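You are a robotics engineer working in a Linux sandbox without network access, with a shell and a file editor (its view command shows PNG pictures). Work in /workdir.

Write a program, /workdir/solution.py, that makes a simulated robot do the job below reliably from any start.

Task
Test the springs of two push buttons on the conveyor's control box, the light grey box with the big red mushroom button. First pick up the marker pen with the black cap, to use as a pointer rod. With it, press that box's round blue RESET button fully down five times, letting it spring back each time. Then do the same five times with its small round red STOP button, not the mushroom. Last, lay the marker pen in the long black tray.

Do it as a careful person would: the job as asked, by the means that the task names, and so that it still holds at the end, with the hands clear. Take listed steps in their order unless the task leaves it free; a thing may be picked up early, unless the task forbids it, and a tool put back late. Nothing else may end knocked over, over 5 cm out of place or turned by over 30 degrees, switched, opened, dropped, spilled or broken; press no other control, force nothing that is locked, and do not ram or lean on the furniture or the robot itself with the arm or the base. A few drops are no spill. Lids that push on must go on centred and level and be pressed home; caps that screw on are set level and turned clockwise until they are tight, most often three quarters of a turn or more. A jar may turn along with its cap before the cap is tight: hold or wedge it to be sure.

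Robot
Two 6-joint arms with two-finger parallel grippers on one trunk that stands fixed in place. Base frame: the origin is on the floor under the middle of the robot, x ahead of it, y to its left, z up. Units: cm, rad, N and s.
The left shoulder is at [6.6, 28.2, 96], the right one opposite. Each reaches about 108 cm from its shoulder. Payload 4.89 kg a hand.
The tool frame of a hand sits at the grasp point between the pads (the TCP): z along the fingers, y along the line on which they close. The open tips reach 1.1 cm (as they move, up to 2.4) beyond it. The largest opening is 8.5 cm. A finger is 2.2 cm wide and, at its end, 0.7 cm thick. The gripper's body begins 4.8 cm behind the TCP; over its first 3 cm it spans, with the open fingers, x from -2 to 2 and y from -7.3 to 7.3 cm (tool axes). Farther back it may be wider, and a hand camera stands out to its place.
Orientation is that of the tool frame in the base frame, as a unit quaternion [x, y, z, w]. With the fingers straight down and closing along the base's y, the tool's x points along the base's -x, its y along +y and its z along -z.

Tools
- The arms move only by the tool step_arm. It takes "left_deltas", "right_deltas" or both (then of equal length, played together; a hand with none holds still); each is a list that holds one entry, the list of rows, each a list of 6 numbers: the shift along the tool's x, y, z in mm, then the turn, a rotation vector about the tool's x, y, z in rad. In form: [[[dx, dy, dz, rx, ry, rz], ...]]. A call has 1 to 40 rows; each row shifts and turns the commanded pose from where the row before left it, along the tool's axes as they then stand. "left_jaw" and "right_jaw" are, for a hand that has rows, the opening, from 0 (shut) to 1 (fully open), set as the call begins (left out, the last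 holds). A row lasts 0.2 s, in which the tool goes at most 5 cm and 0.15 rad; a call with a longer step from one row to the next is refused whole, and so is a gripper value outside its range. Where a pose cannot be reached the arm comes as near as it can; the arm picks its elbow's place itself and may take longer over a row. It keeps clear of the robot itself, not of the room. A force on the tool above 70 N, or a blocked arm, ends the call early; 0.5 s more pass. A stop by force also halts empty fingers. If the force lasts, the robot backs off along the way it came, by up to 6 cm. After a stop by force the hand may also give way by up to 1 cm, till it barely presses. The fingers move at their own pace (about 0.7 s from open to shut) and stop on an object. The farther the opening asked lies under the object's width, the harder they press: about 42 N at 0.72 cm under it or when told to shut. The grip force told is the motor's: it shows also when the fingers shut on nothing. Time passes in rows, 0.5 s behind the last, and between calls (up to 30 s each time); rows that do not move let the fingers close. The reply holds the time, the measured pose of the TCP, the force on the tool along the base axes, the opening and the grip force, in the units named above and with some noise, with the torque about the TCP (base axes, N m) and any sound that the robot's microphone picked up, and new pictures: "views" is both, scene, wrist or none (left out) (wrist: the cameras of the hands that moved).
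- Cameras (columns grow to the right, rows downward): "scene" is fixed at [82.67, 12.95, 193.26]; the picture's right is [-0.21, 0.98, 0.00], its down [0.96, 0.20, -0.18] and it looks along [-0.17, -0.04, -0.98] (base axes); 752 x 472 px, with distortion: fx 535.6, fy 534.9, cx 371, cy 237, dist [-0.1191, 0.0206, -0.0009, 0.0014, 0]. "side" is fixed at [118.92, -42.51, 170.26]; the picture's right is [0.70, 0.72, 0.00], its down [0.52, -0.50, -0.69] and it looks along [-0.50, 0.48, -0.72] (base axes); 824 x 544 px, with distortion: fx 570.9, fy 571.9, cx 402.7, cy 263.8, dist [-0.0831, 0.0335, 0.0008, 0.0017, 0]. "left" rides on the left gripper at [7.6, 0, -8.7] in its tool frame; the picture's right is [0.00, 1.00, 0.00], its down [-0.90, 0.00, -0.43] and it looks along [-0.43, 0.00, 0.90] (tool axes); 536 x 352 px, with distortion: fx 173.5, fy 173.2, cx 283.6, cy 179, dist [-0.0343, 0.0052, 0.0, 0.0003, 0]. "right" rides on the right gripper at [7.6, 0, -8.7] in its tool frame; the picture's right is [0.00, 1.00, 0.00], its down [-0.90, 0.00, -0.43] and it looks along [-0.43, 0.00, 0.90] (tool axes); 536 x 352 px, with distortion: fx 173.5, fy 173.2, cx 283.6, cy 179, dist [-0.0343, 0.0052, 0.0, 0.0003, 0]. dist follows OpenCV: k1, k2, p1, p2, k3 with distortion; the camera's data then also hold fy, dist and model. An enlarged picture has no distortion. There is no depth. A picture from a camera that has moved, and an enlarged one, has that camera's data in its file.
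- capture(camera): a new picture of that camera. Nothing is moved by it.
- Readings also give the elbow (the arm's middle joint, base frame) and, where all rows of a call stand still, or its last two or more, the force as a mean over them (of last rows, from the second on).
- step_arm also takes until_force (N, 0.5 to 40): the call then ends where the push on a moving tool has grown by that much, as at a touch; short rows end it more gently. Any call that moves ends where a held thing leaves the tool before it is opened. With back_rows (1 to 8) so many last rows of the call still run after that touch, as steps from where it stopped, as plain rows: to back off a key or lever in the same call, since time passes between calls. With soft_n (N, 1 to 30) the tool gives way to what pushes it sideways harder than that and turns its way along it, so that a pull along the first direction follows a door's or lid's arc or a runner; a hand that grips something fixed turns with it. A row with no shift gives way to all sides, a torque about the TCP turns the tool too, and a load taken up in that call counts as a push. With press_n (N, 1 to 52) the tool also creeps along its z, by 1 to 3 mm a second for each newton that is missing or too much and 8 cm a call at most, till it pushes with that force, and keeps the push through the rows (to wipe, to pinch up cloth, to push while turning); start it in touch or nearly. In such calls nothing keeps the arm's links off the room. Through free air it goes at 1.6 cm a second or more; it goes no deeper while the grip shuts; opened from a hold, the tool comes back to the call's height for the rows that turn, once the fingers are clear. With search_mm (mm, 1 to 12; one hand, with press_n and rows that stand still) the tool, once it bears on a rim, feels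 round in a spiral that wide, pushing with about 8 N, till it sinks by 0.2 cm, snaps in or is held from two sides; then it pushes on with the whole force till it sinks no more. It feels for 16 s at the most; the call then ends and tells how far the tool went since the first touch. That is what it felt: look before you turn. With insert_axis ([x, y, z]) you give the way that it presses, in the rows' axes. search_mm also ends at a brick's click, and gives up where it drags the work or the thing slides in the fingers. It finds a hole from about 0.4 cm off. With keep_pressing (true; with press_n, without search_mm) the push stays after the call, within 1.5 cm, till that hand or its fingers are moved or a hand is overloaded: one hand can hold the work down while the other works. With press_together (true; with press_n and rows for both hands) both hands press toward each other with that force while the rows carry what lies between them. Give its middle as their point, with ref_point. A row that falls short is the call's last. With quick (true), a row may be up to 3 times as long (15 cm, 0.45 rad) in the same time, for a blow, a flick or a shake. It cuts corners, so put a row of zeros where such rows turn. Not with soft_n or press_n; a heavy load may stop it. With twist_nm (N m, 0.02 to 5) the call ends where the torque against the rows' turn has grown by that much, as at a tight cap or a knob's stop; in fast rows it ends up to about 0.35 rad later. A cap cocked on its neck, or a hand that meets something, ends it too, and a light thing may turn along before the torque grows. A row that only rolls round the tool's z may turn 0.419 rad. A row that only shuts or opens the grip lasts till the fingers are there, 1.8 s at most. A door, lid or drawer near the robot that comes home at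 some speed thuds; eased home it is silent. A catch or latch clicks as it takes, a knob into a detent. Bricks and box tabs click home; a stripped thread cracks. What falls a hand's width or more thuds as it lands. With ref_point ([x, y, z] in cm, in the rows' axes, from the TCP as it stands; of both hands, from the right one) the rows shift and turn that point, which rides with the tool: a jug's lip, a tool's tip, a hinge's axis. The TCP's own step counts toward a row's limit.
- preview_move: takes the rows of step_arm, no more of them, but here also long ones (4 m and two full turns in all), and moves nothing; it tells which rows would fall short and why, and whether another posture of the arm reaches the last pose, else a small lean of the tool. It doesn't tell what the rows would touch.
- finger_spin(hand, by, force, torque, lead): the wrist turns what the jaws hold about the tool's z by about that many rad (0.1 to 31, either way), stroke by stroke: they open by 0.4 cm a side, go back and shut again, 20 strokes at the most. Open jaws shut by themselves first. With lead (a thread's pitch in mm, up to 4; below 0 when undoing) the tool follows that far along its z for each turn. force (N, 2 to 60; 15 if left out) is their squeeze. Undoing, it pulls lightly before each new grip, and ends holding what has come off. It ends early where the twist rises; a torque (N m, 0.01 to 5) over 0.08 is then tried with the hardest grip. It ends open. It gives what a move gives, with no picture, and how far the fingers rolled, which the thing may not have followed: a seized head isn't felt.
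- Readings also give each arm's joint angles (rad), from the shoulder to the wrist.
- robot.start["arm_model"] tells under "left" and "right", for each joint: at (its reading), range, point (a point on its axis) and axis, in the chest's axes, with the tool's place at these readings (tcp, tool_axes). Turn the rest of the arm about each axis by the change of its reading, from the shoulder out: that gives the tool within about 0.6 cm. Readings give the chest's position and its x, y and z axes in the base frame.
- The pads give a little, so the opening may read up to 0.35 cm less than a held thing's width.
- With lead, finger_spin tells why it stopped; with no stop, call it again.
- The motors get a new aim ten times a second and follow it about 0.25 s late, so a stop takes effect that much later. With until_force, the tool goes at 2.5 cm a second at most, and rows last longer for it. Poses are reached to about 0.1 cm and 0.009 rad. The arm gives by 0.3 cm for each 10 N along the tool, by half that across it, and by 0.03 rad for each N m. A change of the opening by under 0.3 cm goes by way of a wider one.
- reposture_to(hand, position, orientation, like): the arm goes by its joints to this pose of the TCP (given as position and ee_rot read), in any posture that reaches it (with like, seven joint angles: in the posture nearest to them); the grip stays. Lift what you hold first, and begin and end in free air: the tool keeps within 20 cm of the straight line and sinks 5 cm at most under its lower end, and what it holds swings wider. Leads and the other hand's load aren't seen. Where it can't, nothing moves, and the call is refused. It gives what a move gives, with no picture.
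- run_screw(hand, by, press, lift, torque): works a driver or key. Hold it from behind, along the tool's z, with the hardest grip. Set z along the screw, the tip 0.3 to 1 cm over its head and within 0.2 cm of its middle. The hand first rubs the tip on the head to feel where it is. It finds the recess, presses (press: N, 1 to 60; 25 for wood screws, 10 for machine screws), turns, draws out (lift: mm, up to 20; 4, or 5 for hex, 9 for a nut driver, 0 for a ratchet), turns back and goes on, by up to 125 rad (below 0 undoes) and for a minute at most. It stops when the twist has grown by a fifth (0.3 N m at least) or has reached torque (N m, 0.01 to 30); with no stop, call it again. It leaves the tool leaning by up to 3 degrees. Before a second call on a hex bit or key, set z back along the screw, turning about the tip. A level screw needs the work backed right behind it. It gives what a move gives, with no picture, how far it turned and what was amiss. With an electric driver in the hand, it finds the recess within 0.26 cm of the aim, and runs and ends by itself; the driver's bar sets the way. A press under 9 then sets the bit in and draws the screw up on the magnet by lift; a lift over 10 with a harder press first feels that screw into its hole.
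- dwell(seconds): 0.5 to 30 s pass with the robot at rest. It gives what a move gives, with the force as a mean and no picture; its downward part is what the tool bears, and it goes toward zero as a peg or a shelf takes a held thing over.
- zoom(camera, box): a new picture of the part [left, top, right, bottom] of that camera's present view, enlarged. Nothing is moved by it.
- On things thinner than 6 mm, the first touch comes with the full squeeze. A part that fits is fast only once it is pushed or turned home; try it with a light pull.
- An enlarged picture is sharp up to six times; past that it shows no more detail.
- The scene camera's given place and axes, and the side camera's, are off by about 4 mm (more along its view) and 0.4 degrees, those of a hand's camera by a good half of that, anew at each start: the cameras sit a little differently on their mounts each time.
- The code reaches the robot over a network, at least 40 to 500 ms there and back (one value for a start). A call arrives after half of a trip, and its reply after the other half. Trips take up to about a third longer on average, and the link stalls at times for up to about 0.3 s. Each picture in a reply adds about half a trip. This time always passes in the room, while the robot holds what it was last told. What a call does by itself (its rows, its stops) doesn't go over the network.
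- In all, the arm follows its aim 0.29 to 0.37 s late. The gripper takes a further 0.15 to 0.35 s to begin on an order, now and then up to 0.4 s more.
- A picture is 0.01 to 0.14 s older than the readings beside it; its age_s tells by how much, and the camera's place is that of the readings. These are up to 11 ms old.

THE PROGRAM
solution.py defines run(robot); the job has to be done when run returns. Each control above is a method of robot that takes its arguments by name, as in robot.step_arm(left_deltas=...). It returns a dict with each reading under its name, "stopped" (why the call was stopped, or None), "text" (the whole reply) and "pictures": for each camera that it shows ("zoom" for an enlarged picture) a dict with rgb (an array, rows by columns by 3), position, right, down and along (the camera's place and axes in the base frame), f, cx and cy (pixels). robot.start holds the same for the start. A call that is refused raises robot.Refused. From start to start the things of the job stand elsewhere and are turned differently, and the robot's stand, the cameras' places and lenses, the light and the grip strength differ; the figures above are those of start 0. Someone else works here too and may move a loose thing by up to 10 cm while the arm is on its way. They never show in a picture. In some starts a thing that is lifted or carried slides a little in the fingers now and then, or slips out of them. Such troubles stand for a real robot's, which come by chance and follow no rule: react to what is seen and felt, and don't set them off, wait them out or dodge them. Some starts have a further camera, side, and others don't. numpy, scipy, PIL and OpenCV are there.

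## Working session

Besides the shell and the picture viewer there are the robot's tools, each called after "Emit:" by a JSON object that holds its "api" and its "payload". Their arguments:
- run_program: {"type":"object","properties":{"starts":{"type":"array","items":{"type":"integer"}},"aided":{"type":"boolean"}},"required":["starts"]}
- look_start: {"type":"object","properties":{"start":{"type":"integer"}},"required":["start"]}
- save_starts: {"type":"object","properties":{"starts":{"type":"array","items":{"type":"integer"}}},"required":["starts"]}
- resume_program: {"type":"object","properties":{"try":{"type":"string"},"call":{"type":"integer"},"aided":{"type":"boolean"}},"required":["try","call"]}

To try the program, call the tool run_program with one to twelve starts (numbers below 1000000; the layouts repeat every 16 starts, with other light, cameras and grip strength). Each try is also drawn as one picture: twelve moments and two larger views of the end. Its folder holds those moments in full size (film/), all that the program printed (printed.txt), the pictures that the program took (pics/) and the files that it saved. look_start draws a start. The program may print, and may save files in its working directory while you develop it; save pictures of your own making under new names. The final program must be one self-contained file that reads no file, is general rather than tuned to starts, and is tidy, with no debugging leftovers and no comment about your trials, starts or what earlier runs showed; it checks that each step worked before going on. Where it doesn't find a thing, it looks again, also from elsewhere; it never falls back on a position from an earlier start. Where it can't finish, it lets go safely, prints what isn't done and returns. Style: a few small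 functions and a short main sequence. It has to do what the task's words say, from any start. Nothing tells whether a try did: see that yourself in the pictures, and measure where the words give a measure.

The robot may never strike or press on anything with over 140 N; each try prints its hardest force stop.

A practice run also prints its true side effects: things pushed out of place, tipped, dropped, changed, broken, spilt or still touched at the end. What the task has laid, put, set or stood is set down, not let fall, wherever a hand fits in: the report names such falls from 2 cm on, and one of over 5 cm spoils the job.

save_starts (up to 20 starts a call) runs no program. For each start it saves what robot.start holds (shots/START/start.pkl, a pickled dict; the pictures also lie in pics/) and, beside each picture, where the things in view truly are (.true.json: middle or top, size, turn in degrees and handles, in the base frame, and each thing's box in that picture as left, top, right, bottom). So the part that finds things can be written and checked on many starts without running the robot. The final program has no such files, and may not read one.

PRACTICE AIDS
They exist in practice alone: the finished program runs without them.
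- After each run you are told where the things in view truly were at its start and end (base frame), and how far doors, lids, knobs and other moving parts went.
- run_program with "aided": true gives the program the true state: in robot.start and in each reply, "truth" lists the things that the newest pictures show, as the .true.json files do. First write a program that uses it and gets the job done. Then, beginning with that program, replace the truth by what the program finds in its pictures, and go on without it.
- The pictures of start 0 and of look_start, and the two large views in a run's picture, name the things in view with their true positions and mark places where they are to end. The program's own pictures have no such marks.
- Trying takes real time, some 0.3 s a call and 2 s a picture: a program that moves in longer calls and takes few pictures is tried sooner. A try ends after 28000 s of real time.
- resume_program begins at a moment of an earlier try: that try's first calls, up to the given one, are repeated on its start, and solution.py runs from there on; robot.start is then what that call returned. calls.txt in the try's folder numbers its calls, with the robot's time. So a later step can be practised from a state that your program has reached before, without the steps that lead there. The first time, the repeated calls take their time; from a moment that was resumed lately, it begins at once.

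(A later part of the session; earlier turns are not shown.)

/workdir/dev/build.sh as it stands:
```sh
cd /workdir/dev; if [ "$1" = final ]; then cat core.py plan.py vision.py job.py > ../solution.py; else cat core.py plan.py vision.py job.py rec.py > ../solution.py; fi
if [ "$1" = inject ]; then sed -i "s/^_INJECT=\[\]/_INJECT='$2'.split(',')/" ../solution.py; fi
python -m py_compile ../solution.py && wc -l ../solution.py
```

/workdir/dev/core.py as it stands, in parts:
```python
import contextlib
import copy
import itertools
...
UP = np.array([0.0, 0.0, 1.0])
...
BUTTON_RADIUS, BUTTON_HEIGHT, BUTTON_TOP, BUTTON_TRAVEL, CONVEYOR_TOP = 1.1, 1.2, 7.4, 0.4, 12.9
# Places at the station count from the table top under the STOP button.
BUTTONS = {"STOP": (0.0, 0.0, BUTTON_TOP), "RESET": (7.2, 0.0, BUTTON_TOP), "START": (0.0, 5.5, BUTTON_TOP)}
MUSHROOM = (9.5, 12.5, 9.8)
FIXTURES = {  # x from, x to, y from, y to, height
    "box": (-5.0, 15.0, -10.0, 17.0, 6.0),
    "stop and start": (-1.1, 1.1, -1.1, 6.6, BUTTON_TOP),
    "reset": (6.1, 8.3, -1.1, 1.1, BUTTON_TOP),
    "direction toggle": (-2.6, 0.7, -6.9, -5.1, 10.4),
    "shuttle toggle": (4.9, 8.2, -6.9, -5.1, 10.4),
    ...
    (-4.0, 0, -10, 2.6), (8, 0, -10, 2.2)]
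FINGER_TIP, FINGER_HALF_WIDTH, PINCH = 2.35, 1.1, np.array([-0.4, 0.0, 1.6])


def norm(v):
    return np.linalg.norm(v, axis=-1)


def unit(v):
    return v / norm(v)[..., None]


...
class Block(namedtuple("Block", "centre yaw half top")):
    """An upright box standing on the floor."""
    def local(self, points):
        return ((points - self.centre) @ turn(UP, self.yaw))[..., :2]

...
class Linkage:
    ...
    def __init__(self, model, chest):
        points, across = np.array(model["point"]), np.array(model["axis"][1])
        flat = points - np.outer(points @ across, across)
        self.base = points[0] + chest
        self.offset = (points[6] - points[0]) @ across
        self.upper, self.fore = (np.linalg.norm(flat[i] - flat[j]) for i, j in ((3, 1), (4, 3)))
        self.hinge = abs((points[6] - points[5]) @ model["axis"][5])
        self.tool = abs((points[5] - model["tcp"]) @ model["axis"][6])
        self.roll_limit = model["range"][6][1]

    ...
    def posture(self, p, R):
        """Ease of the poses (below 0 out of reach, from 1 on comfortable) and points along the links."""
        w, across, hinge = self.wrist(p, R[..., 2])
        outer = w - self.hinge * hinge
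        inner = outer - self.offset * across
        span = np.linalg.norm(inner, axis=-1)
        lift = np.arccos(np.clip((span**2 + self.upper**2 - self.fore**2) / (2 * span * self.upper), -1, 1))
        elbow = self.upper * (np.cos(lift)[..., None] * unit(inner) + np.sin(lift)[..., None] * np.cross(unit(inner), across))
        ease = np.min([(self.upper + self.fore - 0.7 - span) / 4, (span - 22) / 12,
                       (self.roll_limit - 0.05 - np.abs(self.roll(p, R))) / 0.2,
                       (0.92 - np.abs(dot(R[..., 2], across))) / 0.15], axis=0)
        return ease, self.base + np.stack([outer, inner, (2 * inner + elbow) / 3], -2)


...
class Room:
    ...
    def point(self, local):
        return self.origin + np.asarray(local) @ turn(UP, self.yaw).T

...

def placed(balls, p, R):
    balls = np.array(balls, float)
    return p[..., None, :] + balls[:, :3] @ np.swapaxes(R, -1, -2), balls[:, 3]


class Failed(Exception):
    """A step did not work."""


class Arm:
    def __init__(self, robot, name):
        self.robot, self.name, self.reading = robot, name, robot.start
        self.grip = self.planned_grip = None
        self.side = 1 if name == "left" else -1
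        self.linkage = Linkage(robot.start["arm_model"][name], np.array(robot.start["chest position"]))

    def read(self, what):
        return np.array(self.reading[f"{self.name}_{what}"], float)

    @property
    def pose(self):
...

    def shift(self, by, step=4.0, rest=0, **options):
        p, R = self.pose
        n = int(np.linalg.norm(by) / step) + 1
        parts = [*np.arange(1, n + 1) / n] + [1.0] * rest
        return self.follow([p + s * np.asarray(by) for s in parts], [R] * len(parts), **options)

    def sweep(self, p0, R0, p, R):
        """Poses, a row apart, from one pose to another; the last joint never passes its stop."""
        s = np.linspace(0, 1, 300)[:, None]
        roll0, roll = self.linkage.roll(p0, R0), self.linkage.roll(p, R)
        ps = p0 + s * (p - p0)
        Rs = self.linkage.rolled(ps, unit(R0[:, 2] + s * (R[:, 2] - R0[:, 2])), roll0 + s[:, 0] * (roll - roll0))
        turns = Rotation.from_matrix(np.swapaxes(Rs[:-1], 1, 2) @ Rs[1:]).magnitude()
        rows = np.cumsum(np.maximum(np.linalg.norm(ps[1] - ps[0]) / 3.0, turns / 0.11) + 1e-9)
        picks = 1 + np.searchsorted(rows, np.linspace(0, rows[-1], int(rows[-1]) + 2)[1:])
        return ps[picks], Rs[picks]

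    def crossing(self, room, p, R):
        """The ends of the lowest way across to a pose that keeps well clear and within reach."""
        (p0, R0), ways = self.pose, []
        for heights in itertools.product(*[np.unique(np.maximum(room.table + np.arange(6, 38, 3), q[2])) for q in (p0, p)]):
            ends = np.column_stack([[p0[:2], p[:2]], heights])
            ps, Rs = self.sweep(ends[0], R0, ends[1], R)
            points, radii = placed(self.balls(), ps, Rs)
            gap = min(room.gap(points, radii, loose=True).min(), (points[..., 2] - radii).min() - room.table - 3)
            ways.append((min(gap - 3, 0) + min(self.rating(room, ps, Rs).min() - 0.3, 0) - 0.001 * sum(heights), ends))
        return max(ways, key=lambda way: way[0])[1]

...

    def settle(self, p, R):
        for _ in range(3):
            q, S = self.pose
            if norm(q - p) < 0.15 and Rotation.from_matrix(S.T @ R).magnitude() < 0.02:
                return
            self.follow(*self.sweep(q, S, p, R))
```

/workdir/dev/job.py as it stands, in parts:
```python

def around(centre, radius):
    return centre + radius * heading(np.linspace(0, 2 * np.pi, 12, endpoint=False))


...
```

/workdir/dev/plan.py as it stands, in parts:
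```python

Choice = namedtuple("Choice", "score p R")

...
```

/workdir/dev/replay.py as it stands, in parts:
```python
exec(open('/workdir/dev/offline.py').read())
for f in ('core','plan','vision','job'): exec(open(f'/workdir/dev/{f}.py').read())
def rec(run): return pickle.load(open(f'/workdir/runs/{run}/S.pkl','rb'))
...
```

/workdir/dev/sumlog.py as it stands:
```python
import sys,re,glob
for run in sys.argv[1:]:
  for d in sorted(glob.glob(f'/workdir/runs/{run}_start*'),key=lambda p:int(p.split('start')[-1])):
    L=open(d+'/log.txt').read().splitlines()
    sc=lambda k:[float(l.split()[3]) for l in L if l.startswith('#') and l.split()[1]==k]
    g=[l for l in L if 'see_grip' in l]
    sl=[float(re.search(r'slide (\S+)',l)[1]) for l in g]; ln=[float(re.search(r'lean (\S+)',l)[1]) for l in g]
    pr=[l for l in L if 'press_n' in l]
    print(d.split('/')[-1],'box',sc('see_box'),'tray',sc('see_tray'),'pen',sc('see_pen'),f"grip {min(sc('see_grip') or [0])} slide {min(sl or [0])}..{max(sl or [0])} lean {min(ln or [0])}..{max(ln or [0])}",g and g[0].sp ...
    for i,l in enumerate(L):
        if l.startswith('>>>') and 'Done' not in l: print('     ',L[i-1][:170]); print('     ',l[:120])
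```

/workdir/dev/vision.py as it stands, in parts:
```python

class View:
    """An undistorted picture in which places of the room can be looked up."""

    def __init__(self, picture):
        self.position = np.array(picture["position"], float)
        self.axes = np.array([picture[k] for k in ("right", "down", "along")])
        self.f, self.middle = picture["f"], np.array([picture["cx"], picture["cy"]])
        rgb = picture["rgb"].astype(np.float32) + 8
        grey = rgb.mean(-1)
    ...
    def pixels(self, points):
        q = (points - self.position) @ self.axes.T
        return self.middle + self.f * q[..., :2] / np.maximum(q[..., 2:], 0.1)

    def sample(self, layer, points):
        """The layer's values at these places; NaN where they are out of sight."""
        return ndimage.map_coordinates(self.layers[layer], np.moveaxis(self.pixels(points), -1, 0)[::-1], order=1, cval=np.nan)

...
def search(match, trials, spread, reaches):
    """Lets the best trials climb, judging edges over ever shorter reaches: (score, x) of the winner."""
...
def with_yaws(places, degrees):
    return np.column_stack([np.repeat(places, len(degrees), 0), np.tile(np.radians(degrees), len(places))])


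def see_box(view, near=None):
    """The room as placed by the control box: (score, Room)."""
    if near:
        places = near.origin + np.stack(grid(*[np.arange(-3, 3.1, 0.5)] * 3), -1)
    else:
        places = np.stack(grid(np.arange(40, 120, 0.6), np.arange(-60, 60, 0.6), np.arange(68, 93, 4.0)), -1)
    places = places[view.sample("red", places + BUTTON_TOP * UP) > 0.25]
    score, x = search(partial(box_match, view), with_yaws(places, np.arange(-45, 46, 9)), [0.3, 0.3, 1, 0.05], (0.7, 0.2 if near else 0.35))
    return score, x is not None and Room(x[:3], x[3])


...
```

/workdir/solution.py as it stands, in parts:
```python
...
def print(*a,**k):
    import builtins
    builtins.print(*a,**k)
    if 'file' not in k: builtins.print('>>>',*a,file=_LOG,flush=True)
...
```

```bash
cd /workdir; python dev/sumlog.py 021 | cut -c1-260; for s in 72 1; do echo == $s; grep -n "until_force\|>>>\|jaw" runs/021_start$s/log.txt | cut -c1-200; done
```

```text
021_start1 box [0.78, 0.88, 0.82] tray [0.68, 0.68, 0.67, 0.71] pen [0.69, 0.71, 0.67, 0.67, 0.53] grip 0.36 slide 0.07..0.57 lean 20.0..40.4 left  end 1 presses 10 clicks 10
        #19 t=73.9 left 24 {} p=[70.35, 17.92, 91.29] F=[0.2, -0.2, 0.0] w=0.01  stopped in row 15 (left hand): the held thing left the tool; [68.4, 19.3, 80.8] 
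      >>> Trying again: the pen slipped out of the fingers
021_start72 box [0.87, 0.9, 0.86] tray [0.64, 0.64, 0.44, 0.64] pen [0.63, 0.77, 0.65, 0.75, 0.68] grip 0.35 slide 0.03..0.51 lean 34.5..40.8 left  end 1 presses 10 clicks 10
        #19 t=70.5 left 20 {} p=[61.96, 13.69, 92.85] F=[0.3, 0.4, -0.2] w=0.02  stopped in row 15 (left hand): the held thing left the tool; [58.1, 3.8, 80.9] 
      >>> Trying again: the pen slipped out of the fingers
021_start73 box [0.86, 0.89, 0.87] tray [0.7, 0.69, 0.69, 0.69, 0.65, 0.68] pen [0.64, 0.61, 0.73, 0.73, 0.75, 0.68, 0.71] grip 0.34 slide 0.01..0.53 lean 19.7..39.4 right  end 1 presses 10 clicks 10
        #22 t=82.7 right 4 {'right_jaw': 0.32941176470588235} p=[70.11, 16.97, 88.87] F=[-0.3, 0.1, 0.5] w=2.79   [70.7, 17.3, 80.9] 
      >>> PLACED front [-8.99, 1.89, 0.9] 94.1
      >>> PLACED front [-8.99, 1.89, 0.9] 94.1
      >>> Trying again: placed
      #26 see_pen scene 0.73 err [-0.12, -0.12, -0.53] 2.0 pitch 0.0 true [70.7, 17.3, 80.9] 91.0 0 at [70.6, 17.2, 80.4] [-0.05, 1.0, 0.0] (4.8s)
      >>> Trying again: the pen lies where no hand can take it
        #32 t=134.7 left 11 {'until_force': 5} p=[66.66, 16.98, 82.35] F=[-0.3, -0.8, 0.5] w=0.0   [66.8, 25.9, 80.9] 
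      >>> Trying again: the pen had to be drawn out into the open first
021_start75 box [0.8, 0.9, 0.82] tray [0.7, 0.69, 0.46, 0.69] pen [0.76, 0.71, 0.76, 0.69, 0.74] grip 0.21 slide 0.1..0.46 lean 19.2..39.1 left  end 1 presses 10 clicks 10
        #22 t=75.7 left 4 {'left_jaw': 0.32941176470588235} p=[76.2, 19.45, 89.66] F=[-0.9, 0.7, 0.2] w=2.76   [72.7, 19.7, 80.8] 
      >>> PLACED front [-7.77, -0.69, 0.9] 90.15
      >>> PLACED front [-7.77, -0.69, 0.9] 90.15
      >>> Trying again: placed
== 72
6:  #11 t=50.4 left 29 {'left_jaw': 0.47058823529411764} p=[51.3, -13.43, 89.52] F=[-0.6, -0.1, 0.7] w=4.01   [52.2, -12.8, 80.9] 
8:  #14 t=59.8 left 34 {'until_force': 4} p=[51.37, -13.66, 82.42] F=[0.5, 0.4, 0.0] w=4.01  stopped in row 24 (left hand): the force on the tool changed [52.2, -12.8, 80.9] 
9:  #16 t=63.1 left 4 {'left_jaw': 0.0} p=[51.26, -13.63, 82.64] F=[-0.1, -0.3, 0.5] w=1.68   [52.1, -12.7, 80.9] 
12:>>> Trying again: the pen slipped out of the fingers
15:  #23 t=95.3 left 24 {'left_jaw': 0.47058823529411764} p=[57.6, 2.66, 89.5] F=[0.1, 0.4, 0.4] w=4.02   [58.1, 3.8, 80.9] 
17:  #27 t=106.5 left 34 {'until_force': 4} p=[57.66, 3.22, 82.44] F=[0.3, 0.4, 1.2] w=4.02  stopped in row 26 (left hand): the force on the tool changed [58.1, 3.8, 80.9] 
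18:  #29 t=109.8 left 4 {'left_jaw': 0.0} p=[57.67, 3.16, 82.56] F=[0.8, -0.6, 0.6] w=1.67   [58.0, 3.8, 80.9] 
43:  #88 t=204.1 left 31 {'until_force': 3} p=[74.59, -7.11, 83.4] F=[0.3, 0.4, 0.4] w=1.67  stopped in row 22 (left hand): the force on the tool changed [75.0, -8.2, 81.3] 
44:  #89 t=205.8 left 4 {'left_jaw': 0.32941176470588235} p=[74.6, -7.14, 83.66] F=[0.0, 0.9, 0.1] w=2.77   [75.0, -8.2, 81.3] 
47:>>> Done.
== 1
6:  #11 t=51.0 left 21 {'left_jaw': 0.47058823529411764} p=[65.28, 20.99, 89.12] F=[-0.3, 0.0, -0.1] w=4.04   [64.7, 20.6, 80.9] 
8:  #14 t=61.6 left 34 {'until_force': 4} p=[65.45, 20.98, 82.42] F=[0.3, -0.4, 1.3] w=4.04  stopped in row 25 (left hand): the force on the tool changed [64.7, 20.6, 80.9] 
9:  #16 t=65.4 left 4 {'left_jaw': 0.0} p=[65.51, 21.0, 82.6] F=[0.7, 0.5, 0.5] w=1.67   [64.7, 20.6, 80.9] 
12:>>> Trying again: the pen slipped out of the fingers
15:  #23 t=99.1 left 22 {'left_jaw': 0.47058823529411764} p=[69.0, 19.25, 89.41] F=[0.0, -0.8, 0.0] w=4.0   [68.4, 19.3, 80.8] 
17:  #26 t=109.4 left 34 {'until_force': 4} p=[69.19, 19.33, 82.47] F=[-0.9, 0.3, 0.4] w=4.0  stopped in row 22 (left hand): the force on the tool changed [68.4, 19.3, 80.8] 
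18:  #28 t=113.1 left 4 {'left_jaw': 0.0} p=[69.17, 19.33, 82.71] F=[0.6, 0.2, -0.4] w=1.68   [68.4, 19.5, 80.8] 
43:  #88 t=224.9 left 31 {'until_force': 3} p=[64.05, -15.82, 83.14] F=[-0.5, 0.7, 1.6] w=1.68  stopped in row 25 (left hand): the force on the tool changed [63.8, -16.6, 81.2] 
44:  #89 t=226.8 left 4 {'left_jaw': 0.32941176470588235} p=[63.98, -15.87, 83.37] F=[0.3, 0.5, 0.0] w=2.74   [63.8, -16.6, 81.2] 
47:>>> Done.
```

```bash
cd /workdir; sh dev/build.sh final; awk 'length>120{print FILENAME":"FNR": "length": "$0}' dev/core.py dev/plan.py dev/vision.py dev/job.py; python -m pyflakes solution.py 2>&1 | head; python - <<'E'
import ast,re
s=open('/workdir/solution.py').read()
t=ast.parse(s)
names=set()
for n in ast.walk(t):
    if isinstance(n,(ast.FunctionDef,ast.ClassDef)): names.add(n.name)
    if isinstance(n,ast.Name) and isinstance(n.ctx,ast.Store): names.add(n.id)
    if isinstance(n,ast.alias): names.add(n.asname or n.name)
    if isinstance(n,ast.Attribute) and isinstance(n.ctx,ast.Store): names.add(n.attr)
for n in sorted(names):
    if len(re.findall(r'\b'+re.escape(n)+r'\b',s))<2: print('unused',n)
E
```

```text
910 ../solution.py
dev/core.py:88: 122:         beyond = np.concatenate([np.abs(self.local(points)) - self.half, points[..., 2:] - self.centre[2] - self.top], -1)
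dev/core.py:133: 126:         elbow = self.upper * (np.cos(lift)[..., None] * unit(inner) + np.sin(lift)[..., None] * np.cross(unit(inner), across))
dev/core.py:185: 123:         return {name: Block(self.point([(x0 + x1) / 2, (y0 + y1) / 2, 0]), self.yaw, np.array([x1 - x0, y1 - y0]) / 2, top)
dev/core.py:243: 121:         gap = np.min([room.gap(hand, radii), room.gap(links, 6.0) - 1, (links[..., 2] - 7 - room.table).min(-1)], axis=0)
dev/core.py:283: 124:         for heights in itertools.product(*[np.unique(np.maximum(room.table + np.arange(6, 38, 3), q[2])) for q in (p0, p)]):
dev/vision.py:29: 127:         return ndimage.map_coordinates(self.layers[layer], np.moveaxis(self.pixels(points), -1, 0)[::-1], order=1, cval=np.nan)
dev/vision.py:175: 140:     score, x = search(partial(box_match, view), with_yaws(places, np.arange(-45, 46, 9)), [0.3, 0.3, 1, 0.05], (0.7, 0.2 if near else 0.35))
dev/vision.py:180: 129:     """The tray, on the table or on top of the conveyor: (score, Block). It takes clear signs to put it elsewhere than `near`."""
dev/vision.py:200: 122:     """The pen where it lies: (score, Pen). A close view of a pen `near` a known place also gives its height and slope."""
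python3.13: No module named pyflakes
unused run
```

```bash
cd /workdir; cp -r dev /tmp/dev_backup; python - <<'E'
def sub(p,pairs):
    s=open(p).read()
    for a,b in pairs:
        assert s.count(a)==1,(p,a,s.count(a))
        s=s.replace(a,b)
    open(p,'w').write(s)
sub('dev/core.py',[
("import contextlib\n",'''"""Tests the RESET and STOP buttons of the conveyor's control box with the marker pen, then lays the pen in the tray.

The box, the tray and the pen are found by fitting their shapes to the pictures. The hand leans as it takes the pen,
so that it can stand the pen upright on a button and lay it down flat again with the same grip.
"""
import contextlib
'''),
("# Places at the station count from the table top under the STOP button.\n",
 "# Places at the station count from the table top under the STOP button, in the control box's axes.\n"),
("FINGER_TIP, FINGER_HALF_WIDTH, PINCH = 2.35, 1.1, np.array([-0.4, 0.0, 1.6])\n\n\n",
 "FINGER_TIP, FINGER_HALF_WIDTH, PINCH = 2.35, 1.1, np.array([-0.4, 0.0, 1.6])\n\n\n# ---- Geometry\n\n"),
("""        beyond = np.concatenate([np.abs(self.local(points)) - self.half, points[..., 2:] - self.centre[2] - self.top], -1)
        return np.linalg.norm(np.maximum(beyond, 0), axis=-1) + np.minimum(beyond.max(-1), 0)
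""","""        above = points[..., 2:] - self.centre[2] - self.top
        beyond = np.concatenate([np.abs(self.local(points)) - self.half, above], -1)
        return norm(np.maximum(beyond, 0)) + np.minimum(beyond.max(-1), 0)
"""),
("""        span = np.linalg.norm(inner, axis=-1)
""","""        span, toward = norm(inner), unit(inner)
"""),
("""        elbow = self.upper * (np.cos(lift)[..., None] * unit(inner) + np.sin(lift)[..., None] * np.cross(unit(inner), across))
""","""        elbow = self.upper * (np.cos(lift)[..., None] * toward + np.sin(lift)[..., None] * np.cross(toward, across))
"""),
("""        return {name: Block(self.point([(x0 + x1) / 2, (y0 + y1) / 2, 0]), self.yaw, np.array([x1 - x0, y1 - y0]) / 2, top)
                for name, (x0, x1, y0, y1, top) in FIXTURES.items()}
""","""        return {name: Block(self.point([(x0 + x1) / 2, (y0 + y1) / 2, 0]), self.yaw,
                            np.array([x1 - x0, y1 - y0]) / 2, top)
                for name, (x0, x1, y0, y1, top) in FIXTURES.items()}
"""),
("""        gap = np.min([room.gap(hand, radii), room.gap(links, 6.0) - 1, (links[..., 2] - 7 - room.table).min(-1)], axis=0)
""","""        over_table = (links[..., 2] - 7 - room.table).min(-1)
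        gap = np.min([room.gap(hand, radii), room.gap(links, 6.0) - 1, over_table], axis=0)
"""),
("""        (p0, R0), ways = self.pose, []
        for heights in itertools.product(*[np.unique(np.maximum(room.table + np.arange(6, 38, 3), q[2])) for q in (p0, p)]):
""","""        (p0, R0), levels, ways = self.pose, room.table + np.arange(6, 38, 3), []
        for heights in itertools.product(*[np.unique(np.maximum(levels, q[2])) for q in (p0, p)]):
"""),
("class Failed(Exception):","# ---- Moving\n\nclass Failed(Exception):"),
("class Arm:\n","class Arm:\n    \"\"\"One arm, its last readings and how it holds the pen.\"\"\"\n\n"),
("def placed(balls, p, R):\n","def placed(balls, p, R):\n    \"\"\"Centres and radii of balls that ride with the tool at these poses.\"\"\"\n"),
("    def settle(self, p, R):\n","    def settle(self, p, R):\n        \"\"\"Goes straight to a pose nearby and corrects what is left over.\"\"\"\n"),
("    def shift(self, by, step=4.0, rest=0, **options):\n","    def shift(self, by, step=4.0, rest=0, **options):\n        \"\"\"Shifts the tool without turning it, then rests for so many rows.\"\"\"\n"),
])
sub('dev/plan.py',[("Choice = namedtuple(","# ---- Choosing poses\n\nChoice = namedtuple(")])
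sub('dev/vision.py',[
("class View:","# ---- Seeing\n\nclass View:"),
("""        return ndimage.map_coordinates(self.layers[layer], np.moveaxis(self.pixels(points), -1, 0)[::-1], order=1, cval=np.nan)
""","""        rows_and_columns = np.moveaxis(self.pixels(points), -1, 0)[::-1]
        return ndimage.map_coordinates(self.layers[layer], rows_and_columns, order=1, cval=np.nan)
"""),
("""    places = places[view.sample("red", places + BUTTON_TOP * UP) > 0.25]
    score, x = search(partial(box_match, view), with_yaws(places, np.arange(-45, 46, 9)), [0.3, 0.3, 1, 0.05], (0.7, 0.2 if near else 0.35))
""","""    trials = with_yaws(places[view.sample("red", places + BUTTON_TOP * UP) > 0.25], np.arange(-45, 46, 9))
    score, x = search(partial(box_match, view), trials, [0.3, 0.3, 1, 0.05], (0.7, 0.2 if near else 0.35))
"""),
('''"""The tray, on the table or on top of the conveyor: (score, Block). It takes clear signs to put it elsewhere than `near`."""''',
 '''"""The tray, on the table or on the conveyor: (score, Block). It takes clear signs to move it from `near`."""'''),
('''"""The pen where it lies: (score, Pen). A close view of a pen `near` a known place also gives its height and slope."""''',
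 '''"""The pen where it lies: (score, Pen). A close view `near` a known place also gives its height and slope."""'''),
])
sub('dev/job.py',[("def around(centre, radius):","# ---- The job\n\ndef around(centre, radius):")])
import re
for f in ('core','vision'):
    s=open(f'dev/{f}.py').read()
    open(f'dev/{f}.py','w').write(s)
E
grep -n "np.linalg.norm" dev/core.py dev/plan.py dev/vision.py dev/job.py; sed -i 's/np\.linalg\.norm(flat\[i\] - flat\[j\])/norm(flat[i] - flat[j])/; s/int(np\.linalg\.norm(by) \/ step)/int(norm(by) \/ step)/; s/np\.linalg\.norm(ps\[1\] - ps\[0\])/norm(ps[1] - ps[0])/' dev/core.py
sh dev/build.sh final; awk 'length>120' solution.py; grep -n "^# \|  # " solution.py
```

```text
dev/core.py:55:    return np.linalg.norm(v, axis=-1)
dev/core.py:115:        self.upper, self.fore = (np.linalg.norm(flat[i] - flat[j]) for i, j in ((3, 1), (4, 3)))
dev/core.py:281:        n = int(np.linalg.norm(by) / step) + 1
dev/core.py:292:        rows = np.cumsum(np.maximum(np.linalg.norm(ps[1] - ps[0]) / 3.0, turns / 0.11) + 1e-9)
934 ../solution.py
21:# Shapes of the things, in cm. Places along the pen count from its middle toward the cap.
25:# Places at the station count from the table top under the STOP button, in the control box's axes.
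28:FIXTURES = {  # x from, x to, y from, y to, height
44:# The hand as balls in its tool frame: x, y, z, radius.
52:# ---- Geometry
172:Pen = namedtuple("Pen", "centre axis")  # axis points to the cap
219:# ---- Moving
340:# ---- Choosing poses
427:# ---- Seeing
438:        cool = np.maximum(2 * rgb[..., 2] - rgb[..., 0], 0.7 * grey)  # lifts the bluish belt off the tray
622:    score, x = high if high[0] > low[0] + 0.16 else low  # the belt between its rails looks rather like a tray
642:    # The labels and rails on the fixtures look much like pens: there, only what is new counts.
677:# ---- The job
761:        if norm(grip.tip - arm.grip.tip) < 1:  # a small change is mostly noise
872:                cell.room.correct_height(arm.tip[2] - bottom)  # touch tells it better than sight
```

Emit:
{"api": "run_program", "payload": {"starts": [1000,1001,1002,1003,1004,1005,1006,1007,1008,1009,1010,1011]}}

```text
start 1000: the program ran to its end; ended at 163 s after 85 calls; force stops 0; side effects: none; picture: runs/022_start1000/film.png
truly, at the start (base frame, cm): marker pen middle [52.2, -12.8, 80.9], turned 54.0 degrees; reset button middle [81.2, 21.0, 86.8], slid to -0.0 (shut 0.0, open 0.4); belt stop button middle [74.0, 21.0, 86.8], slid to -0.0 (shut 0.0, open 0.4); black parts tray top [76.7, -9.0, 80.4], turned -77.0 degrees; main switch middle [74.5, 33.5, 87.4], turned to 90.0 degrees (shut 0.0, open 90.0); belt start button middle [74.0, 26.5, 86.8], slid to -0.0 (shut 0.0, open 0.4); belt direction switch middle [72.8, 15.0, 88.6], turned to -25.0 degrees (shut -25.0, open 25.0); radio module middle [58.0, -36.7, 81.5], turned -90.0 degrees; kitchen scale tare button middle [71.4, 44.5, 81.9], slid to -0.0 (shut 0.0, open 0.2); parts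 tray middle [76.7, -9.0, 81.1], turned -77.0 degrees; belt speed dial middle [81.2, 26.5, 87.2], turned to 90.0 degrees (shut 0.0, open 180.0); emergency stop button middle [83.5, 33.5, 88.9], slid to 0.0 (shut 0.0, open 0.8); shuttle switch middle [80.3, 15.0, 88.6], turned to -25.0 degrees (shut -25.0, open 25.0)
truly, at the end (base frame, cm): marker pen middle [74.7, -6.8, 81.3], turned -65.0 degrees; reset button middle [81.2, 21.0, 86.8], slid to -0.0 (shut 0.0, open 0.4); belt stop button middle [74.0, 21.0, 86.8], slid to -0.0 (shut 0.0, open 0.4); black parts tray top [76.7, -9.0, 80.4], turned -77.0 degrees
truly, parts that move: reset button slides from 0 (shut) to 4 (open) mm: -0 at the start, -0 to 4 on the way, -0 at the end; belt stop button slides from 0 (shut) to 4 (open) mm: -0 at the start, -0 to 4 on the way, -0 at the end; main switch turns from 0 (shut) to 90 (open) degrees: 90 at the start, 90 to 90 on the way, 90 at the end; belt start button slides from 0 (shut) to 4 (open) mm: -0 at the start, -0 to -0 on the way, -0 at the end; belt direction switch turns from -25 (shut) to 25 (open) degrees: -25 at the start, -25 to -25 on the way, -25 at the end; kitchen scale tare button slides from 0 (shut) to 2 (open) mm: -0 at the start, -0 to -0 on the way, -0 at the end; belt speed dial turns from 0 (shut) to 180 (open) degrees: 90 at the start, 90 to 90 on the way, 90 at the end; emergency stop button slides from 0 (shut) to 8 (open) mm: 0 at the start, 0 to 0 on the way, 0 at the end
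Done.

start 1001: the program ran to its end; ended at 193 s after 80 calls; force stops 0; side effects: none; picture: runs/022_start1001/film.png
truly, at the start (base frame, cm): marker pen middle [50.8, 12.1, 80.9], turned 8.0 degrees; reset button middle [86.2, 16.0, 86.8], slid to -0.0 (shut 0.0, open 0.4); belt stop button middle [79.0, 16.0, 86.8], slid to -0.0 (shut 0.0, open 0.4); black parts tray top [99.0, -20.4, 93.3], turned -10.0 degrees; main switch middle [79.5, 28.5, 87.4], turned to 90.0 degrees (shut 0.0, open 90.0); kitchen scale tare button middle [76.4, 39.5, 81.9], slid to -0.0 (shut 0.0, open 0.2); belt start button middle [79.0, 21.5, 86.8], slid to -0.0 (shut 0.0, open 0.4); emergency stop button middle [88.5, 28.5, 88.9], slid to 0.0 (shut 0.0, open 0.8)
truly, at the end (base frame, cm): marker pen middle [98.9, -20.4, 94.2], turned -22.0 degrees; reset button middle [86.2, 16.0, 86.8], slid to -0.0 (shut 0.0, open 0.4); belt stop button middle [79.0, 16.0, 86.8], slid to -0.0 (shut 0.0, open 0.4); black parts tray top [99.0, -20.4, 93.3], turned -10.0 degrees
truly, parts that move: reset button slides from 0 (shut) to 4 (open) mm: -0 at the start, -0 to 4 on the way, -0 at the end; belt stop button slides from 0 (shut) to 4 (open) mm: -0 at the start, -0 to 4 on the way, -0 at the end; main switch turns from 0 (shut) to 90 (open) degrees: 90 at the start, 90 to 90 on the way, 90 at the end; kitchen scale tare button slides from 0 (shut) to 2 (open) mm: -0 at the start, -0 to -0 on the way, -0 at the end; belt start button slides from 0 (shut) to 4 (open) mm: -0 at the start, -0 to -0 on the way, -0 at the end; emergency stop button slides from 0 (shut) to 8 (open) mm: 0 at the start, 0 to 0 on the way, 0 at the end; belt direction switch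 turns from -25 (shut) to 25 (open) degrees: -25 at the start, -25 to -25 on the way, -25 at the end; shuttle switch turns from -25 (shut) to 25 (open) degrees: -25 at the start, -25 to -25 on the way, -25 at the end
Done.

start 1002: the program ran to its end; ended at 170 s after 80 calls; force stops 0; side effects: none; picture: runs/022_start1002/film.png
truly, at the start (base frame, cm): marker pen middle [59.9, 22.1, 80.9], turned 9.0 degrees; reset button middle [86.2, 21.0, 86.8], slid to -0.0 (shut 0.0, open 0.4); belt stop button middle [79.0, 21.0, 86.8], slid to -0.0 (shut 0.0, open 0.4); black parts tray top [57.0, 2.0, 80.4], turned 1.0 degrees; main switch middle [79.5, 33.5, 87.4], turned to 90.0 degrees (shut 0.0, open 90.0); kitchen scale tare button middle [76.4, 44.5, 81.9], slid to -0.0 (shut 0.0, open 0.2); belt start button middle [79.0, 26.5, 86.8], slid to -0.0 (shut 0.0, open 0.4)
truly, at the end (base frame, cm): marker pen middle [57.1, 2.5, 81.3], turned -168.0 degrees; reset button middle [86.2, 21.0, 86.8], slid to -0.0 (shut 0.0, open 0.4); belt stop button middle [79.0, 21.0, 86.8], slid to -0.0 (shut 0.0, open 0.4); black parts tray top [57.0, 2.0, 80.4], turned 1.0 degrees; radio module middle [49.5, -40.0, 81.5], turned -90.0 degrees
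truly, parts that move: reset button slides from 0 (shut) to 4 (open) mm: -0 at the start, -0 to 4 on the way, -0 at the end; belt stop button slides from 0 (shut) to 4 (open) mm: -0 at the start, -0 to 4 on the way, -0 at the end; main switch turns from 0 (shut) to 90 (open) degrees: 90 at the start, 90 to 90 on the way, 90 at the end; kitchen scale tare button slides from 0 (shut) to 2 (open) mm: -0 at the start, -0 to -0 on the way, -0 at the end; belt start button slides from 0 (shut) to 4 (open) mm: -0 at the start, -0 to -0 on the way, -0 at the end; belt direction switch turns from -25 (shut) to 25 (open) degrees: -25 at the start, -25 to -25 on the way, -25 at the end; shuttle switch turns from -25 (shut) to 25 (open) degrees: -25 at the start, -25 to -25 on the way, -25 at the end; belt speed dial turns from 0 (shut) to 180 (open) degrees: 90 at the start, 90 to 90 on the way, 90 at the end
Done.

start 1003: the program ran to its end; ended at 163 s after 76 calls; force stops 0; side effects: none; picture: runs/022_start1003/film.png
truly, at the start (base frame, cm): marker pen middle [64.7, -7.5, 80.9], turned -155.0 degrees; reset button middle [91.2, 21.0, 86.8], slid to -0.0 (shut 0.0, open 0.4); belt stop button middle [84.0, 21.0, 86.8], slid to -0.0 (shut 0.0, open 0.4); black parts tray top [86.9, -11.8, 80.4], turned -82.0 degrees
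truly, at the end (base frame, cm): marker pen middle [85.7, -12.5, 81.3], turned -70.0 degrees; reset button middle [91.2, 21.0, 86.8], slid to -0.0 (shut 0.0, open 0.4); belt stop button middle [84.0, 21.0, 86.8], slid to -0.0 (shut 0.0, open 0.4); black parts tray top [86.9, -11.8, 80.4], turned -82.0 degrees
truly, parts that move: reset button slides from 0 (shut) to 4 (open) mm: -0 at the start, -0 to 4 on the way, -0 at the end; belt stop button slides from 0 (shut) to 4 (open) mm: -0 at the start, -0 to 4 on the way, -0 at the end; belt direction switch turns from -25 (shut) to 25 (open) degrees: -25 at the start, -25 to -25 on the way, -25 at the end; belt start button slides from 0 (shut) to 4 (open) mm: -0 at the start, -0 to -0 on the way, -0 at the end; main switch turns from 0 (shut) to 90 (open) degrees: 90 at the start, 90 to 90 on the way, 90 at the end; shuttle switch turns from -25 (shut) to 25 (open) degrees: -25 at the start, -25 to -25 on the way, -25 at the end; belt speed dial turns from 0 (shut) to 180 (open) degrees: 90 at the start, 90 to 90 on the way, 90 at the end; emergency stop button slides from 0 (shut) to 8 (open) mm: 0 at the start, 0 to 0 on the way, 0 at the end
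Done.

start 1004: the program ran to its end; ended at 172 s after 84 calls; force stops 0; side effects: none; picture: runs/022_start1004/film.png
truly, at the start (base frame, cm): marker pen middle [50.4, 25.9, 80.9], turned -40.0 degrees; reset button middle [81.2, 21.0, 86.8], slid to -0.0 (shut 0.0, open 0.4); belt stop button middle [74.0, 21.0, 86.8], slid to -0.0 (shut 0.0, open 0.4); black parts tray top [80.5, -11.2, 80.4], turned 144.0 degrees; main switch middle [74.5, 33.5, 87.4], turned to 90.0 degrees (shut 0.0, open 90.0); kitchen scale tare button middle [71.4, 44.5, 81.9], slid to -0.0 (shut 0.0, open 0.2); belt start button middle [74.0, 26.5, 86.8], slid to -0.0 (shut 0.0, open 0.4); emergency stop button middle [83.5, 33.5, 88.9], slid to 0.0 (shut 0.0, open 0.8); belt direction switch middle [72.8, 15.0, 88.6], turned to -25.0 degrees (shut -25.0, open 25.0)
truly, at the end (base frame, cm): marker pen middle [75.1, -7.7, 81.3], turned -60.0 degrees; reset button middle [81.2, 21.0, 86.8], slid to -0.0 (shut 0.0, open 0.4); belt stop button middle [74.0, 21.0, 86.8], slid to -0.0 (shut 0.0, open 0.4); black parts tray top [80.5, -11.2, 80.4], turned 144.0 degrees; radio module middle [53.9, -40.0, 81.5], turned -90.0 degrees
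truly, parts that move: reset button slides from 0 (shut) to 4 (open) mm: -0 at the start, -0 to 4 on the way, -0 at the end; belt stop button slides from 0 (shut) to 4 (open) mm: -0 at the start, -0 to 4 on the way, -0 at the end; main switch turns from 0 (shut) to 90 (open) degrees: 90 at the start, 90 to 90 on the way, 90 at the end; kitchen scale tare button slides from 0 (shut) to 2 (open) mm: -0 at the start, -0 to -0 on the way, -0 at the end; belt start button slides from 0 (shut) to 4 (open) mm: -0 at the start, -0 to -0 on the way, -0 at the end; emergency stop button slides from 0 (shut) to 8 (open) mm: 0 at the start, 0 to 0 on the way, 0 at the end; belt direction switch turns from -25 (shut) to 25 (open) degrees: -25 at the start, -25 to -25 on the way, -25 at the end; shuttle switch turns from -25 (shut) to 25 (open) degrees: -25 at the start, -25 to -25 on the way, -25 at the end
Done.

start 1005: the program ran to its end; ended at 164 s after 81 calls; force stops 0; side effects: none; picture: runs/022_start1005/film.png
truly, at the start (base frame, cm): marker pen middle [55.0, -1.1, 80.9], turned -171.0 degrees; reset button middle [91.2, 11.0, 86.8], slid to -0.0 (shut 0.0, open 0.4); belt stop button middle [84.0, 11.0, 86.8], slid to -0.0 (shut 0.0, open 0.4); black parts tray top [78.4, -22.9, 80.4], turned -39.0 degrees; main switch middle [84.5, 23.5, 87.4], turned to 90.0 degrees (shut 0.0, open 90.0); belt start button middle [84.0, 16.5, 86.8], slid to -0.0 (shut 0.0, open 0.4)
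truly, at the end (base frame, cm): marker pen middle [78.7, -22.9, 81.3], turned -61.0 degrees; reset button middle [91.2, 11.0, 86.8], slid to -0.0 (shut 0.0, open 0.4); belt stop button middle [84.0, 11.0, 86.8], slid to -0.0 (shut 0.0, open 0.4); black parts tray top [78.4, -22.9, 80.4], turned -39.0 degrees; radio module middle [53.6, -50.0, 81.5], turned -90.0 degrees
truly, parts that move: reset button slides from 0 (shut) to 4 (open) mm: -0 at the start, -0 to 4 on the way, -0 at the end; belt stop button slides from 0 (shut) to 4 (open) mm: -0 at the start, -0 to 4 on the way, -0 at the end; main switch turns from 0 (shut) to 90 (open) degrees: 90 at the start, 90 to 90 on the way, 90 at the end; belt start button slides from 0 (shut) to 4 (open) mm: -0 at the start, -0 to -0 on the way, -0 at the end; belt direction switch turns from -25 (shut) to 25 (open) degrees: -25 at the start, -25 to -25 on the way, -25 at the end; shuttle switch turns from -25 (shut) to 25 (open) degrees: -25 at the start, -25 to -25 on the way, -25 at the end; belt speed dial turns from 0 (shut) to 180 (open) degrees: 90 at the start, 90 to 90 on the way, 90 at the end; emergency stop button slides from 0 (shut) to 8 (open) mm: 0 at the start, 0 to 0 on the way, 0 at the end
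Done.

start 1006: the program ran to its end; ended at 173 s after 79 calls; force stops 0; side effects: none; picture: runs/022_start1006/film.png
truly, at the start (base frame, cm): marker pen middle [60.5, 14.0, 80.9], turned -57.0 degrees; reset button middle [81.2, 16.0, 86.8], slid to -0.0 (shut 0.0, open 0.4); belt stop button middle [74.0, 16.0, 86.8], slid to -0.0 (shut 0.0, open 0.4); black parts tray top [67.9, -22.8, 80.4], turned 62.0 degrees; parts tray middle [67.9, -22.8, 81.1], turned 62.0 degrees; belt direction switch middle [72.8, 10.0, 88.6], turned to -25.0 degrees (shut -25.0, open 25.0); main switch middle [74.5, 28.5, 87.4], turned to 90.0 degrees (shut 0.0, open 90.0); belt start button middle [74.0, 21.5, 86.8], slid to -0.0 (shut 0.0, open 0.4); radio module middle [46.5, -45.0, 81.5], turned -90.0 degrees; shuttle switch middle [80.3, 10.0, 88.6], turned to -25.0 degrees (shut -25.0, open 25.0)
truly, at the end (base frame, cm): marker pen middle [67.7, -23.5, 81.3], turned -116.0 degrees; reset button middle [81.2, 16.0, 86.8], slid to -0.0 (shut 0.0, open 0.4); belt stop button middle [74.0, 16.0, 86.8], slid to -0.0 (shut 0.0, open 0.4); black parts tray top [67.9, -22.8, 80.4], turned 62.0 degrees; radio module middle [46.5, -45.0, 81.5], turned -90.0 degrees
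truly, parts that move: reset button slides from 0 (shut) to 4 (open) mm: -0 at the start, -0 to 4 on the way, -0 at the end; belt stop button slides from 0 (shut) to 4 (open) mm: -0 at the start, -0 to 4 on the way, -0 at the end; belt direction switch turns from -25 (shut) to 25 (open) degrees: -25 at the start, -25 to -25 on the way, -25 at the end; main switch turns from 0 (shut) to 90 (open) degrees: 90 at the start, 90 to 90 on the way, 90 at the end; belt start button slides from 0 (shut) to 4 (open) mm: -0 at the start, -0 to -0 on the way, -0 at the end; shuttle switch turns from -25 (shut) to 25 (open) degrees: -25 at the start, -25 to -25 on the way, -25 at the end; belt speed dial turns from 0 (shut) to 180 (open) degrees: 90 at the start, 90 to 90 on the way, 90 at the end; emergency stop button slides from 0 (shut) to 8 (open) mm: 0 at the start, 0 to 0 on the way, 0 at the end
Done.

start 1007: the program ran to its end; ended at 176 s after 86 calls; force stops 0; side effects: none; picture: runs/022_start1007/film.png
truly, at the start (base frame, cm): marker pen middle [57.7, -16.5, 80.9], turned 61.0 degrees; reset button middle [91.2, 11.0, 86.8], slid to -0.0 (shut 0.0, open 0.4); belt stop button middle [84.0, 11.0, 86.8], slid to -0.0 (shut 0.0, open 0.4); black parts tray top [90.9, -19.3, 80.4], turned -23.0 degrees; main switch middle [84.5, 23.5, 87.4], turned to 90.0 degrees (shut 0.0, open 90.0); belt start button middle [84.0, 16.5, 86.8], slid to -0.0 (shut 0.0, open 0.4); belt direction switch middle [82.8, 5.0, 88.6], turned to -25.0 degrees (shut -25.0, open 25.0)
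truly, at the end (base frame, cm): marker pen middle [84.9, -17.4, 81.3], turned -59.0 degrees; reset button middle [91.2, 11.0, 86.8], slid to -0.0 (shut 0.0, open 0.4); belt stop button middle [84.0, 11.0, 86.8], slid to -0.0 (shut 0.0, open 0.4); black parts tray top [90.9, -19.3, 80.4], turned -23.0 degrees
truly, parts that move: reset button slides from 0 (shut) to 4 (open) mm: -0 at the start, -0 to 4 on the way, -0 at the end; belt stop button slides from 0 (shut) to 4 (open) mm: -0 at the start, -0 to 4 on the way, -0 at the end; main switch turns from 0 (shut) to 90 (open) degrees: 90 at the start, 90 to 90 on the way, 90 at the end; belt start button slides from 0 (shut) to 4 (open) mm: -0 at the start, -0 to -0 on the way, -0 at the end; belt direction switch turns from -25 (shut) to 25 (open) degrees: -25 at the start, -25 to -25 on the way, -25 at the end; belt speed dial turns from 0 (shut) to 180 (open) degrees: 90 at the start, 90 to 90 on the way, 90 at the end; shuttle switch turns from -25 (shut) to 25 (open) degrees: -25 at the start, -25 to -25 on the way, -25 at the end; emergency stop button slides from 0 (shut) to 8 (open) mm: 0 at the start, 0 to 0 on the way, 0 at the end
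Done.

start 1008: the program ran to its end; ended at 172 s after 91 calls; force stops 0; side effects: none; picture: runs/022_start1008/film.png
truly, at the start (base frame, cm): marker pen middle [66.4, 18.2, 80.9], turned 38.0 degrees; reset button middle [91.2, 16.0, 86.8], slid to -0.0 (shut 0.0, open 0.4); belt stop button middle [84.0, 16.0, 86.8], slid to -0.0 (shut 0.0, open 0.4); black parts tray top [84.0, -19.9, 80.4], turned 127.0 degrees
truly, at the end (base frame, cm): marker pen middle [82.9, -19.5, 81.3], turned -52.0 degrees; reset button middle [91.2, 16.0, 86.8], slid to -0.0 (shut 0.0, open 0.4); belt stop button middle [84.0, 16.0, 86.8], slid to -0.0 (shut 0.0, open 0.4); black parts tray top [84.0, -19.9, 80.4], turned 127.0 degrees; radio module middle [55.4, -45.0, 81.5], turned -90.0 degrees
truly, parts that move: reset button slides from 0 (shut) to 4 (open) mm: -0 at the start, -0 to 4 on the way, -0 at the end; belt stop button slides from 0 (shut) to 4 (open) mm: -0 at the start, -0 to 4 on the way, -0 at the end; belt direction switch turns from -25 (shut) to 25 (open) degrees: -25 at the start, -25 to -25 on the way, -25 at the end; belt start button slides from 0 (shut) to 4 (open) mm: -0 at the start, -0 to -0 on the way, -0 at the end; shuttle switch turns from -25 (shut) to 25 (open) degrees: -25 at the start, -25 to -25 on the way, -25 at the end; main switch turns from 0 (shut) to 90 (open) degrees: 90 at the start, 90 to 90 on the way, 90 at the end; belt speed dial turns from 0 (shut) to 180 (open) degrees: 90 at the start, 90 to 90 on the way, 90 at the end; emergency stop button slides from 0 (shut) to 8 (open) mm: 0 at the start, 0 to 0 on the way, 0 at the end
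Done.

start 1009: the program ran to its end; ended at 152 s after 79 calls; force stops 0; side effects: none; picture: runs/022_start1009/film.png
truly, at the start (base frame, cm): marker pen middle [64.7, 20.6, 80.9], turned -145.0 degrees; reset button middle [91.2, 16.0, 86.8], slid to -0.0 (shut 0.0, open 0.4); belt stop button middle [84.0, 16.0, 86.8], slid to -0.0 (shut 0.0, open 0.4); black parts tray top [63.6, -16.2, 80.4], turned 79.0 degrees; main switch middle [84.5, 28.5, 87.4], turned to 90.0 degrees (shut 0.0, open 90.0); kitchen scale tare button middle [81.4, 39.5, 81.9], slid to -0.0 (shut 0.0, open 0.2); belt start button middle [84.0, 21.5, 86.8], slid to -0.0 (shut 0.0, open 0.4); parts tray middle [63.6, -16.2, 81.1], turned 79.0 degrees
truly, at the end (base frame, cm): marker pen middle [63.7, -16.1, 81.3], turned -88.0 degrees; reset button middle [91.2, 16.0, 86.8], slid to -0.0 (shut 0.0, open 0.4); belt stop button middle [84.0, 16.0, 86.8], slid to -0.0 (shut 0.0, open 0.4); black parts tray top [63.6, -16.2, 80.4], turned 79.0 degrees
truly, parts that move: reset button slides from 0 (shut) to 4 (open) mm: -0 at the start, -0 to 4 on the way, -0 at the end; belt stop button slides from 0 (shut) to 4 (open) mm: -0 at the start, -0 to 4 on the way, -0 at the end; main switch turns from 0 (shut) to 90 (open) degrees: 90 at the start, 90 to 90 on the way, 90 at the end; kitchen scale tare button slides from 0 (shut) to 2 (open) mm: -0 at the start, -0 to -0 on the way, -0 at the end; belt start button slides from 0 (shut) to 4 (open) mm: -0 at the start, -0 to -0 on the way, -0 at the end; belt direction switch turns from -25 (shut) to 25 (open) degrees: -25 at the start, -25 to -25 on the way, -25 at the end; shuttle switch turns from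 -25 (shut) to 25 (open) degrees: -25 at the start, -25 to -25 on the way, -25 at the end; belt speed dial turns from 0 (shut) to 180 (open) degrees: 90 at the start, 90 to 90 on the way, 90 at the end
Done.

start 1010: the program ran to its end; ended at 181 s after 79 calls; force stops 0; side effects: none; picture: runs/022_start1010/film.png
truly, at the start (base frame, cm): marker pen middle [47.8, 2.3, 80.9], turned 69.0 degrees; reset button middle [86.2, 21.0, 86.8], slid to -0.0 (shut 0.0, open 0.4); belt stop button middle [79.0, 21.0, 86.8], slid to -0.0 (shut 0.0, open 0.4); black parts tray top [76.4, -19.7, 80.4], turned 119.0 degrees
truly, at the end (base frame, cm): marker pen middle [76.1, -19.5, 81.3], turned -61.0 degrees; reset button middle [86.2, 21.0, 86.8], slid to -0.0 (shut 0.0, open 0.4); belt stop button middle [79.0, 21.0, 86.8], slid to -0.0 (shut 0.0, open 0.4); black parts tray top [76.4, -19.7, 80.4], turned 119.0 degrees; radio module middle [52.8, -40.0, 81.5], turned -90.0 degrees
truly, parts that move: reset button slides from 0 (shut) to 4 (open) mm: -0 at the start, -0 to 4 on the way, -0 at the end; belt stop button slides from 0 (shut) to 4 (open) mm: -0 at the start, -0 to 4 on the way, -0 at the end; belt direction switch turns from -25 (shut) to 25 (open) degrees: -25 at the start, -25 to -25 on the way, -25 at the end; belt start button slides from 0 (shut) to 4 (open) mm: -0 at the start, -0 to -0 on the way, -0 at the end; main switch turns from 0 (shut) to 90 (open) degrees: 90 at the start, 90 to 90 on the way, 90 at the end; shuttle switch turns from -25 (shut) to 25 (open) degrees: -25 at the start, -25 to -25 on the way, -25 at the end; belt speed dial turns from 0 (shut) to 180 (open) degrees: 90 at the start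, 90 to 90 on the way, 90 at the end; emergency stop button slides from 0 (shut) to 8 (open) mm: 0 at the start, 0 to 0 on the way, 0 at the end
Done.

start 1011: the program ran to its end; ended at 181 s after 79 calls; force stops 0; side effects: none; picture: runs/022_start1011/film.png
truly, at the start (base frame, cm): marker pen middle [65.2, -28.5, 80.9], turned -37.0 degrees; reset button middle [86.2, 21.0, 86.8], slid to -0.0 (shut 0.0, open 0.4); belt stop button middle [79.0, 21.0, 86.8], slid to -0.0 (shut 0.0, open 0.4); black parts tray top [96.1, -14.6, 93.2], turned 76.0 degrees; belt direction switch middle [77.8, 15.0, 88.6], turned to -25.0 degrees (shut -25.0, open 25.0); belt start button middle [79.0, 26.5, 86.8], slid to -0.0 (shut 0.0, open 0.4); main switch middle [79.5, 33.5, 87.4], turned to 90.0 degrees (shut 0.0, open 90.0); shuttle switch middle [85.3, 15.0, 88.6], turned to -25.0 degrees (shut -25.0, open 25.0)
truly, at the end (base frame, cm): marker pen middle [96.5, -14.4, 94.1], turned 64.0 degrees; reset button middle [86.2, 21.0, 86.8], slid to -0.0 (shut 0.0, open 0.4); belt stop button middle [79.0, 21.0, 86.8], slid to -0.0 (shut 0.0, open 0.4); black parts tray top [96.1, -14.6, 93.2], turned 76.0 degrees
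truly, parts that move: reset button slides from 0 (shut) to 4 (open) mm: -0 at the start, -0 to 4 on the way, -0 at the end; belt stop button slides from 0 (shut) to 4 (open) mm: -0 at the start, -0 to 4 on the way, -0 at the end; belt direction switch turns from -25 (shut) to 25 (open) degrees: -25 at the start, -25 to -25 on the way, -25 at the end; belt start button slides from 0 (shut) to 4 (open) mm: -0 at the start, -0 to -0 on the way, -0 at the end; main switch turns from 0 (shut) to 90 (open) degrees: 90 at the start, 90 to 90 on the way, 90 at the end; shuttle switch turns from -25 (shut) to 25 (open) degrees: -25 at the start, -25 to -25 on the way, -25 at the end; belt speed dial turns from 0 (shut) to 180 (open) degrees: 90 at the start, 90 to 90 on the way, 90 at the end; emergency stop button slides from 0 (shut) to 8 (open) mm: 0 at the start, 0 to 0 on the way, 0 at the end
Done.
```

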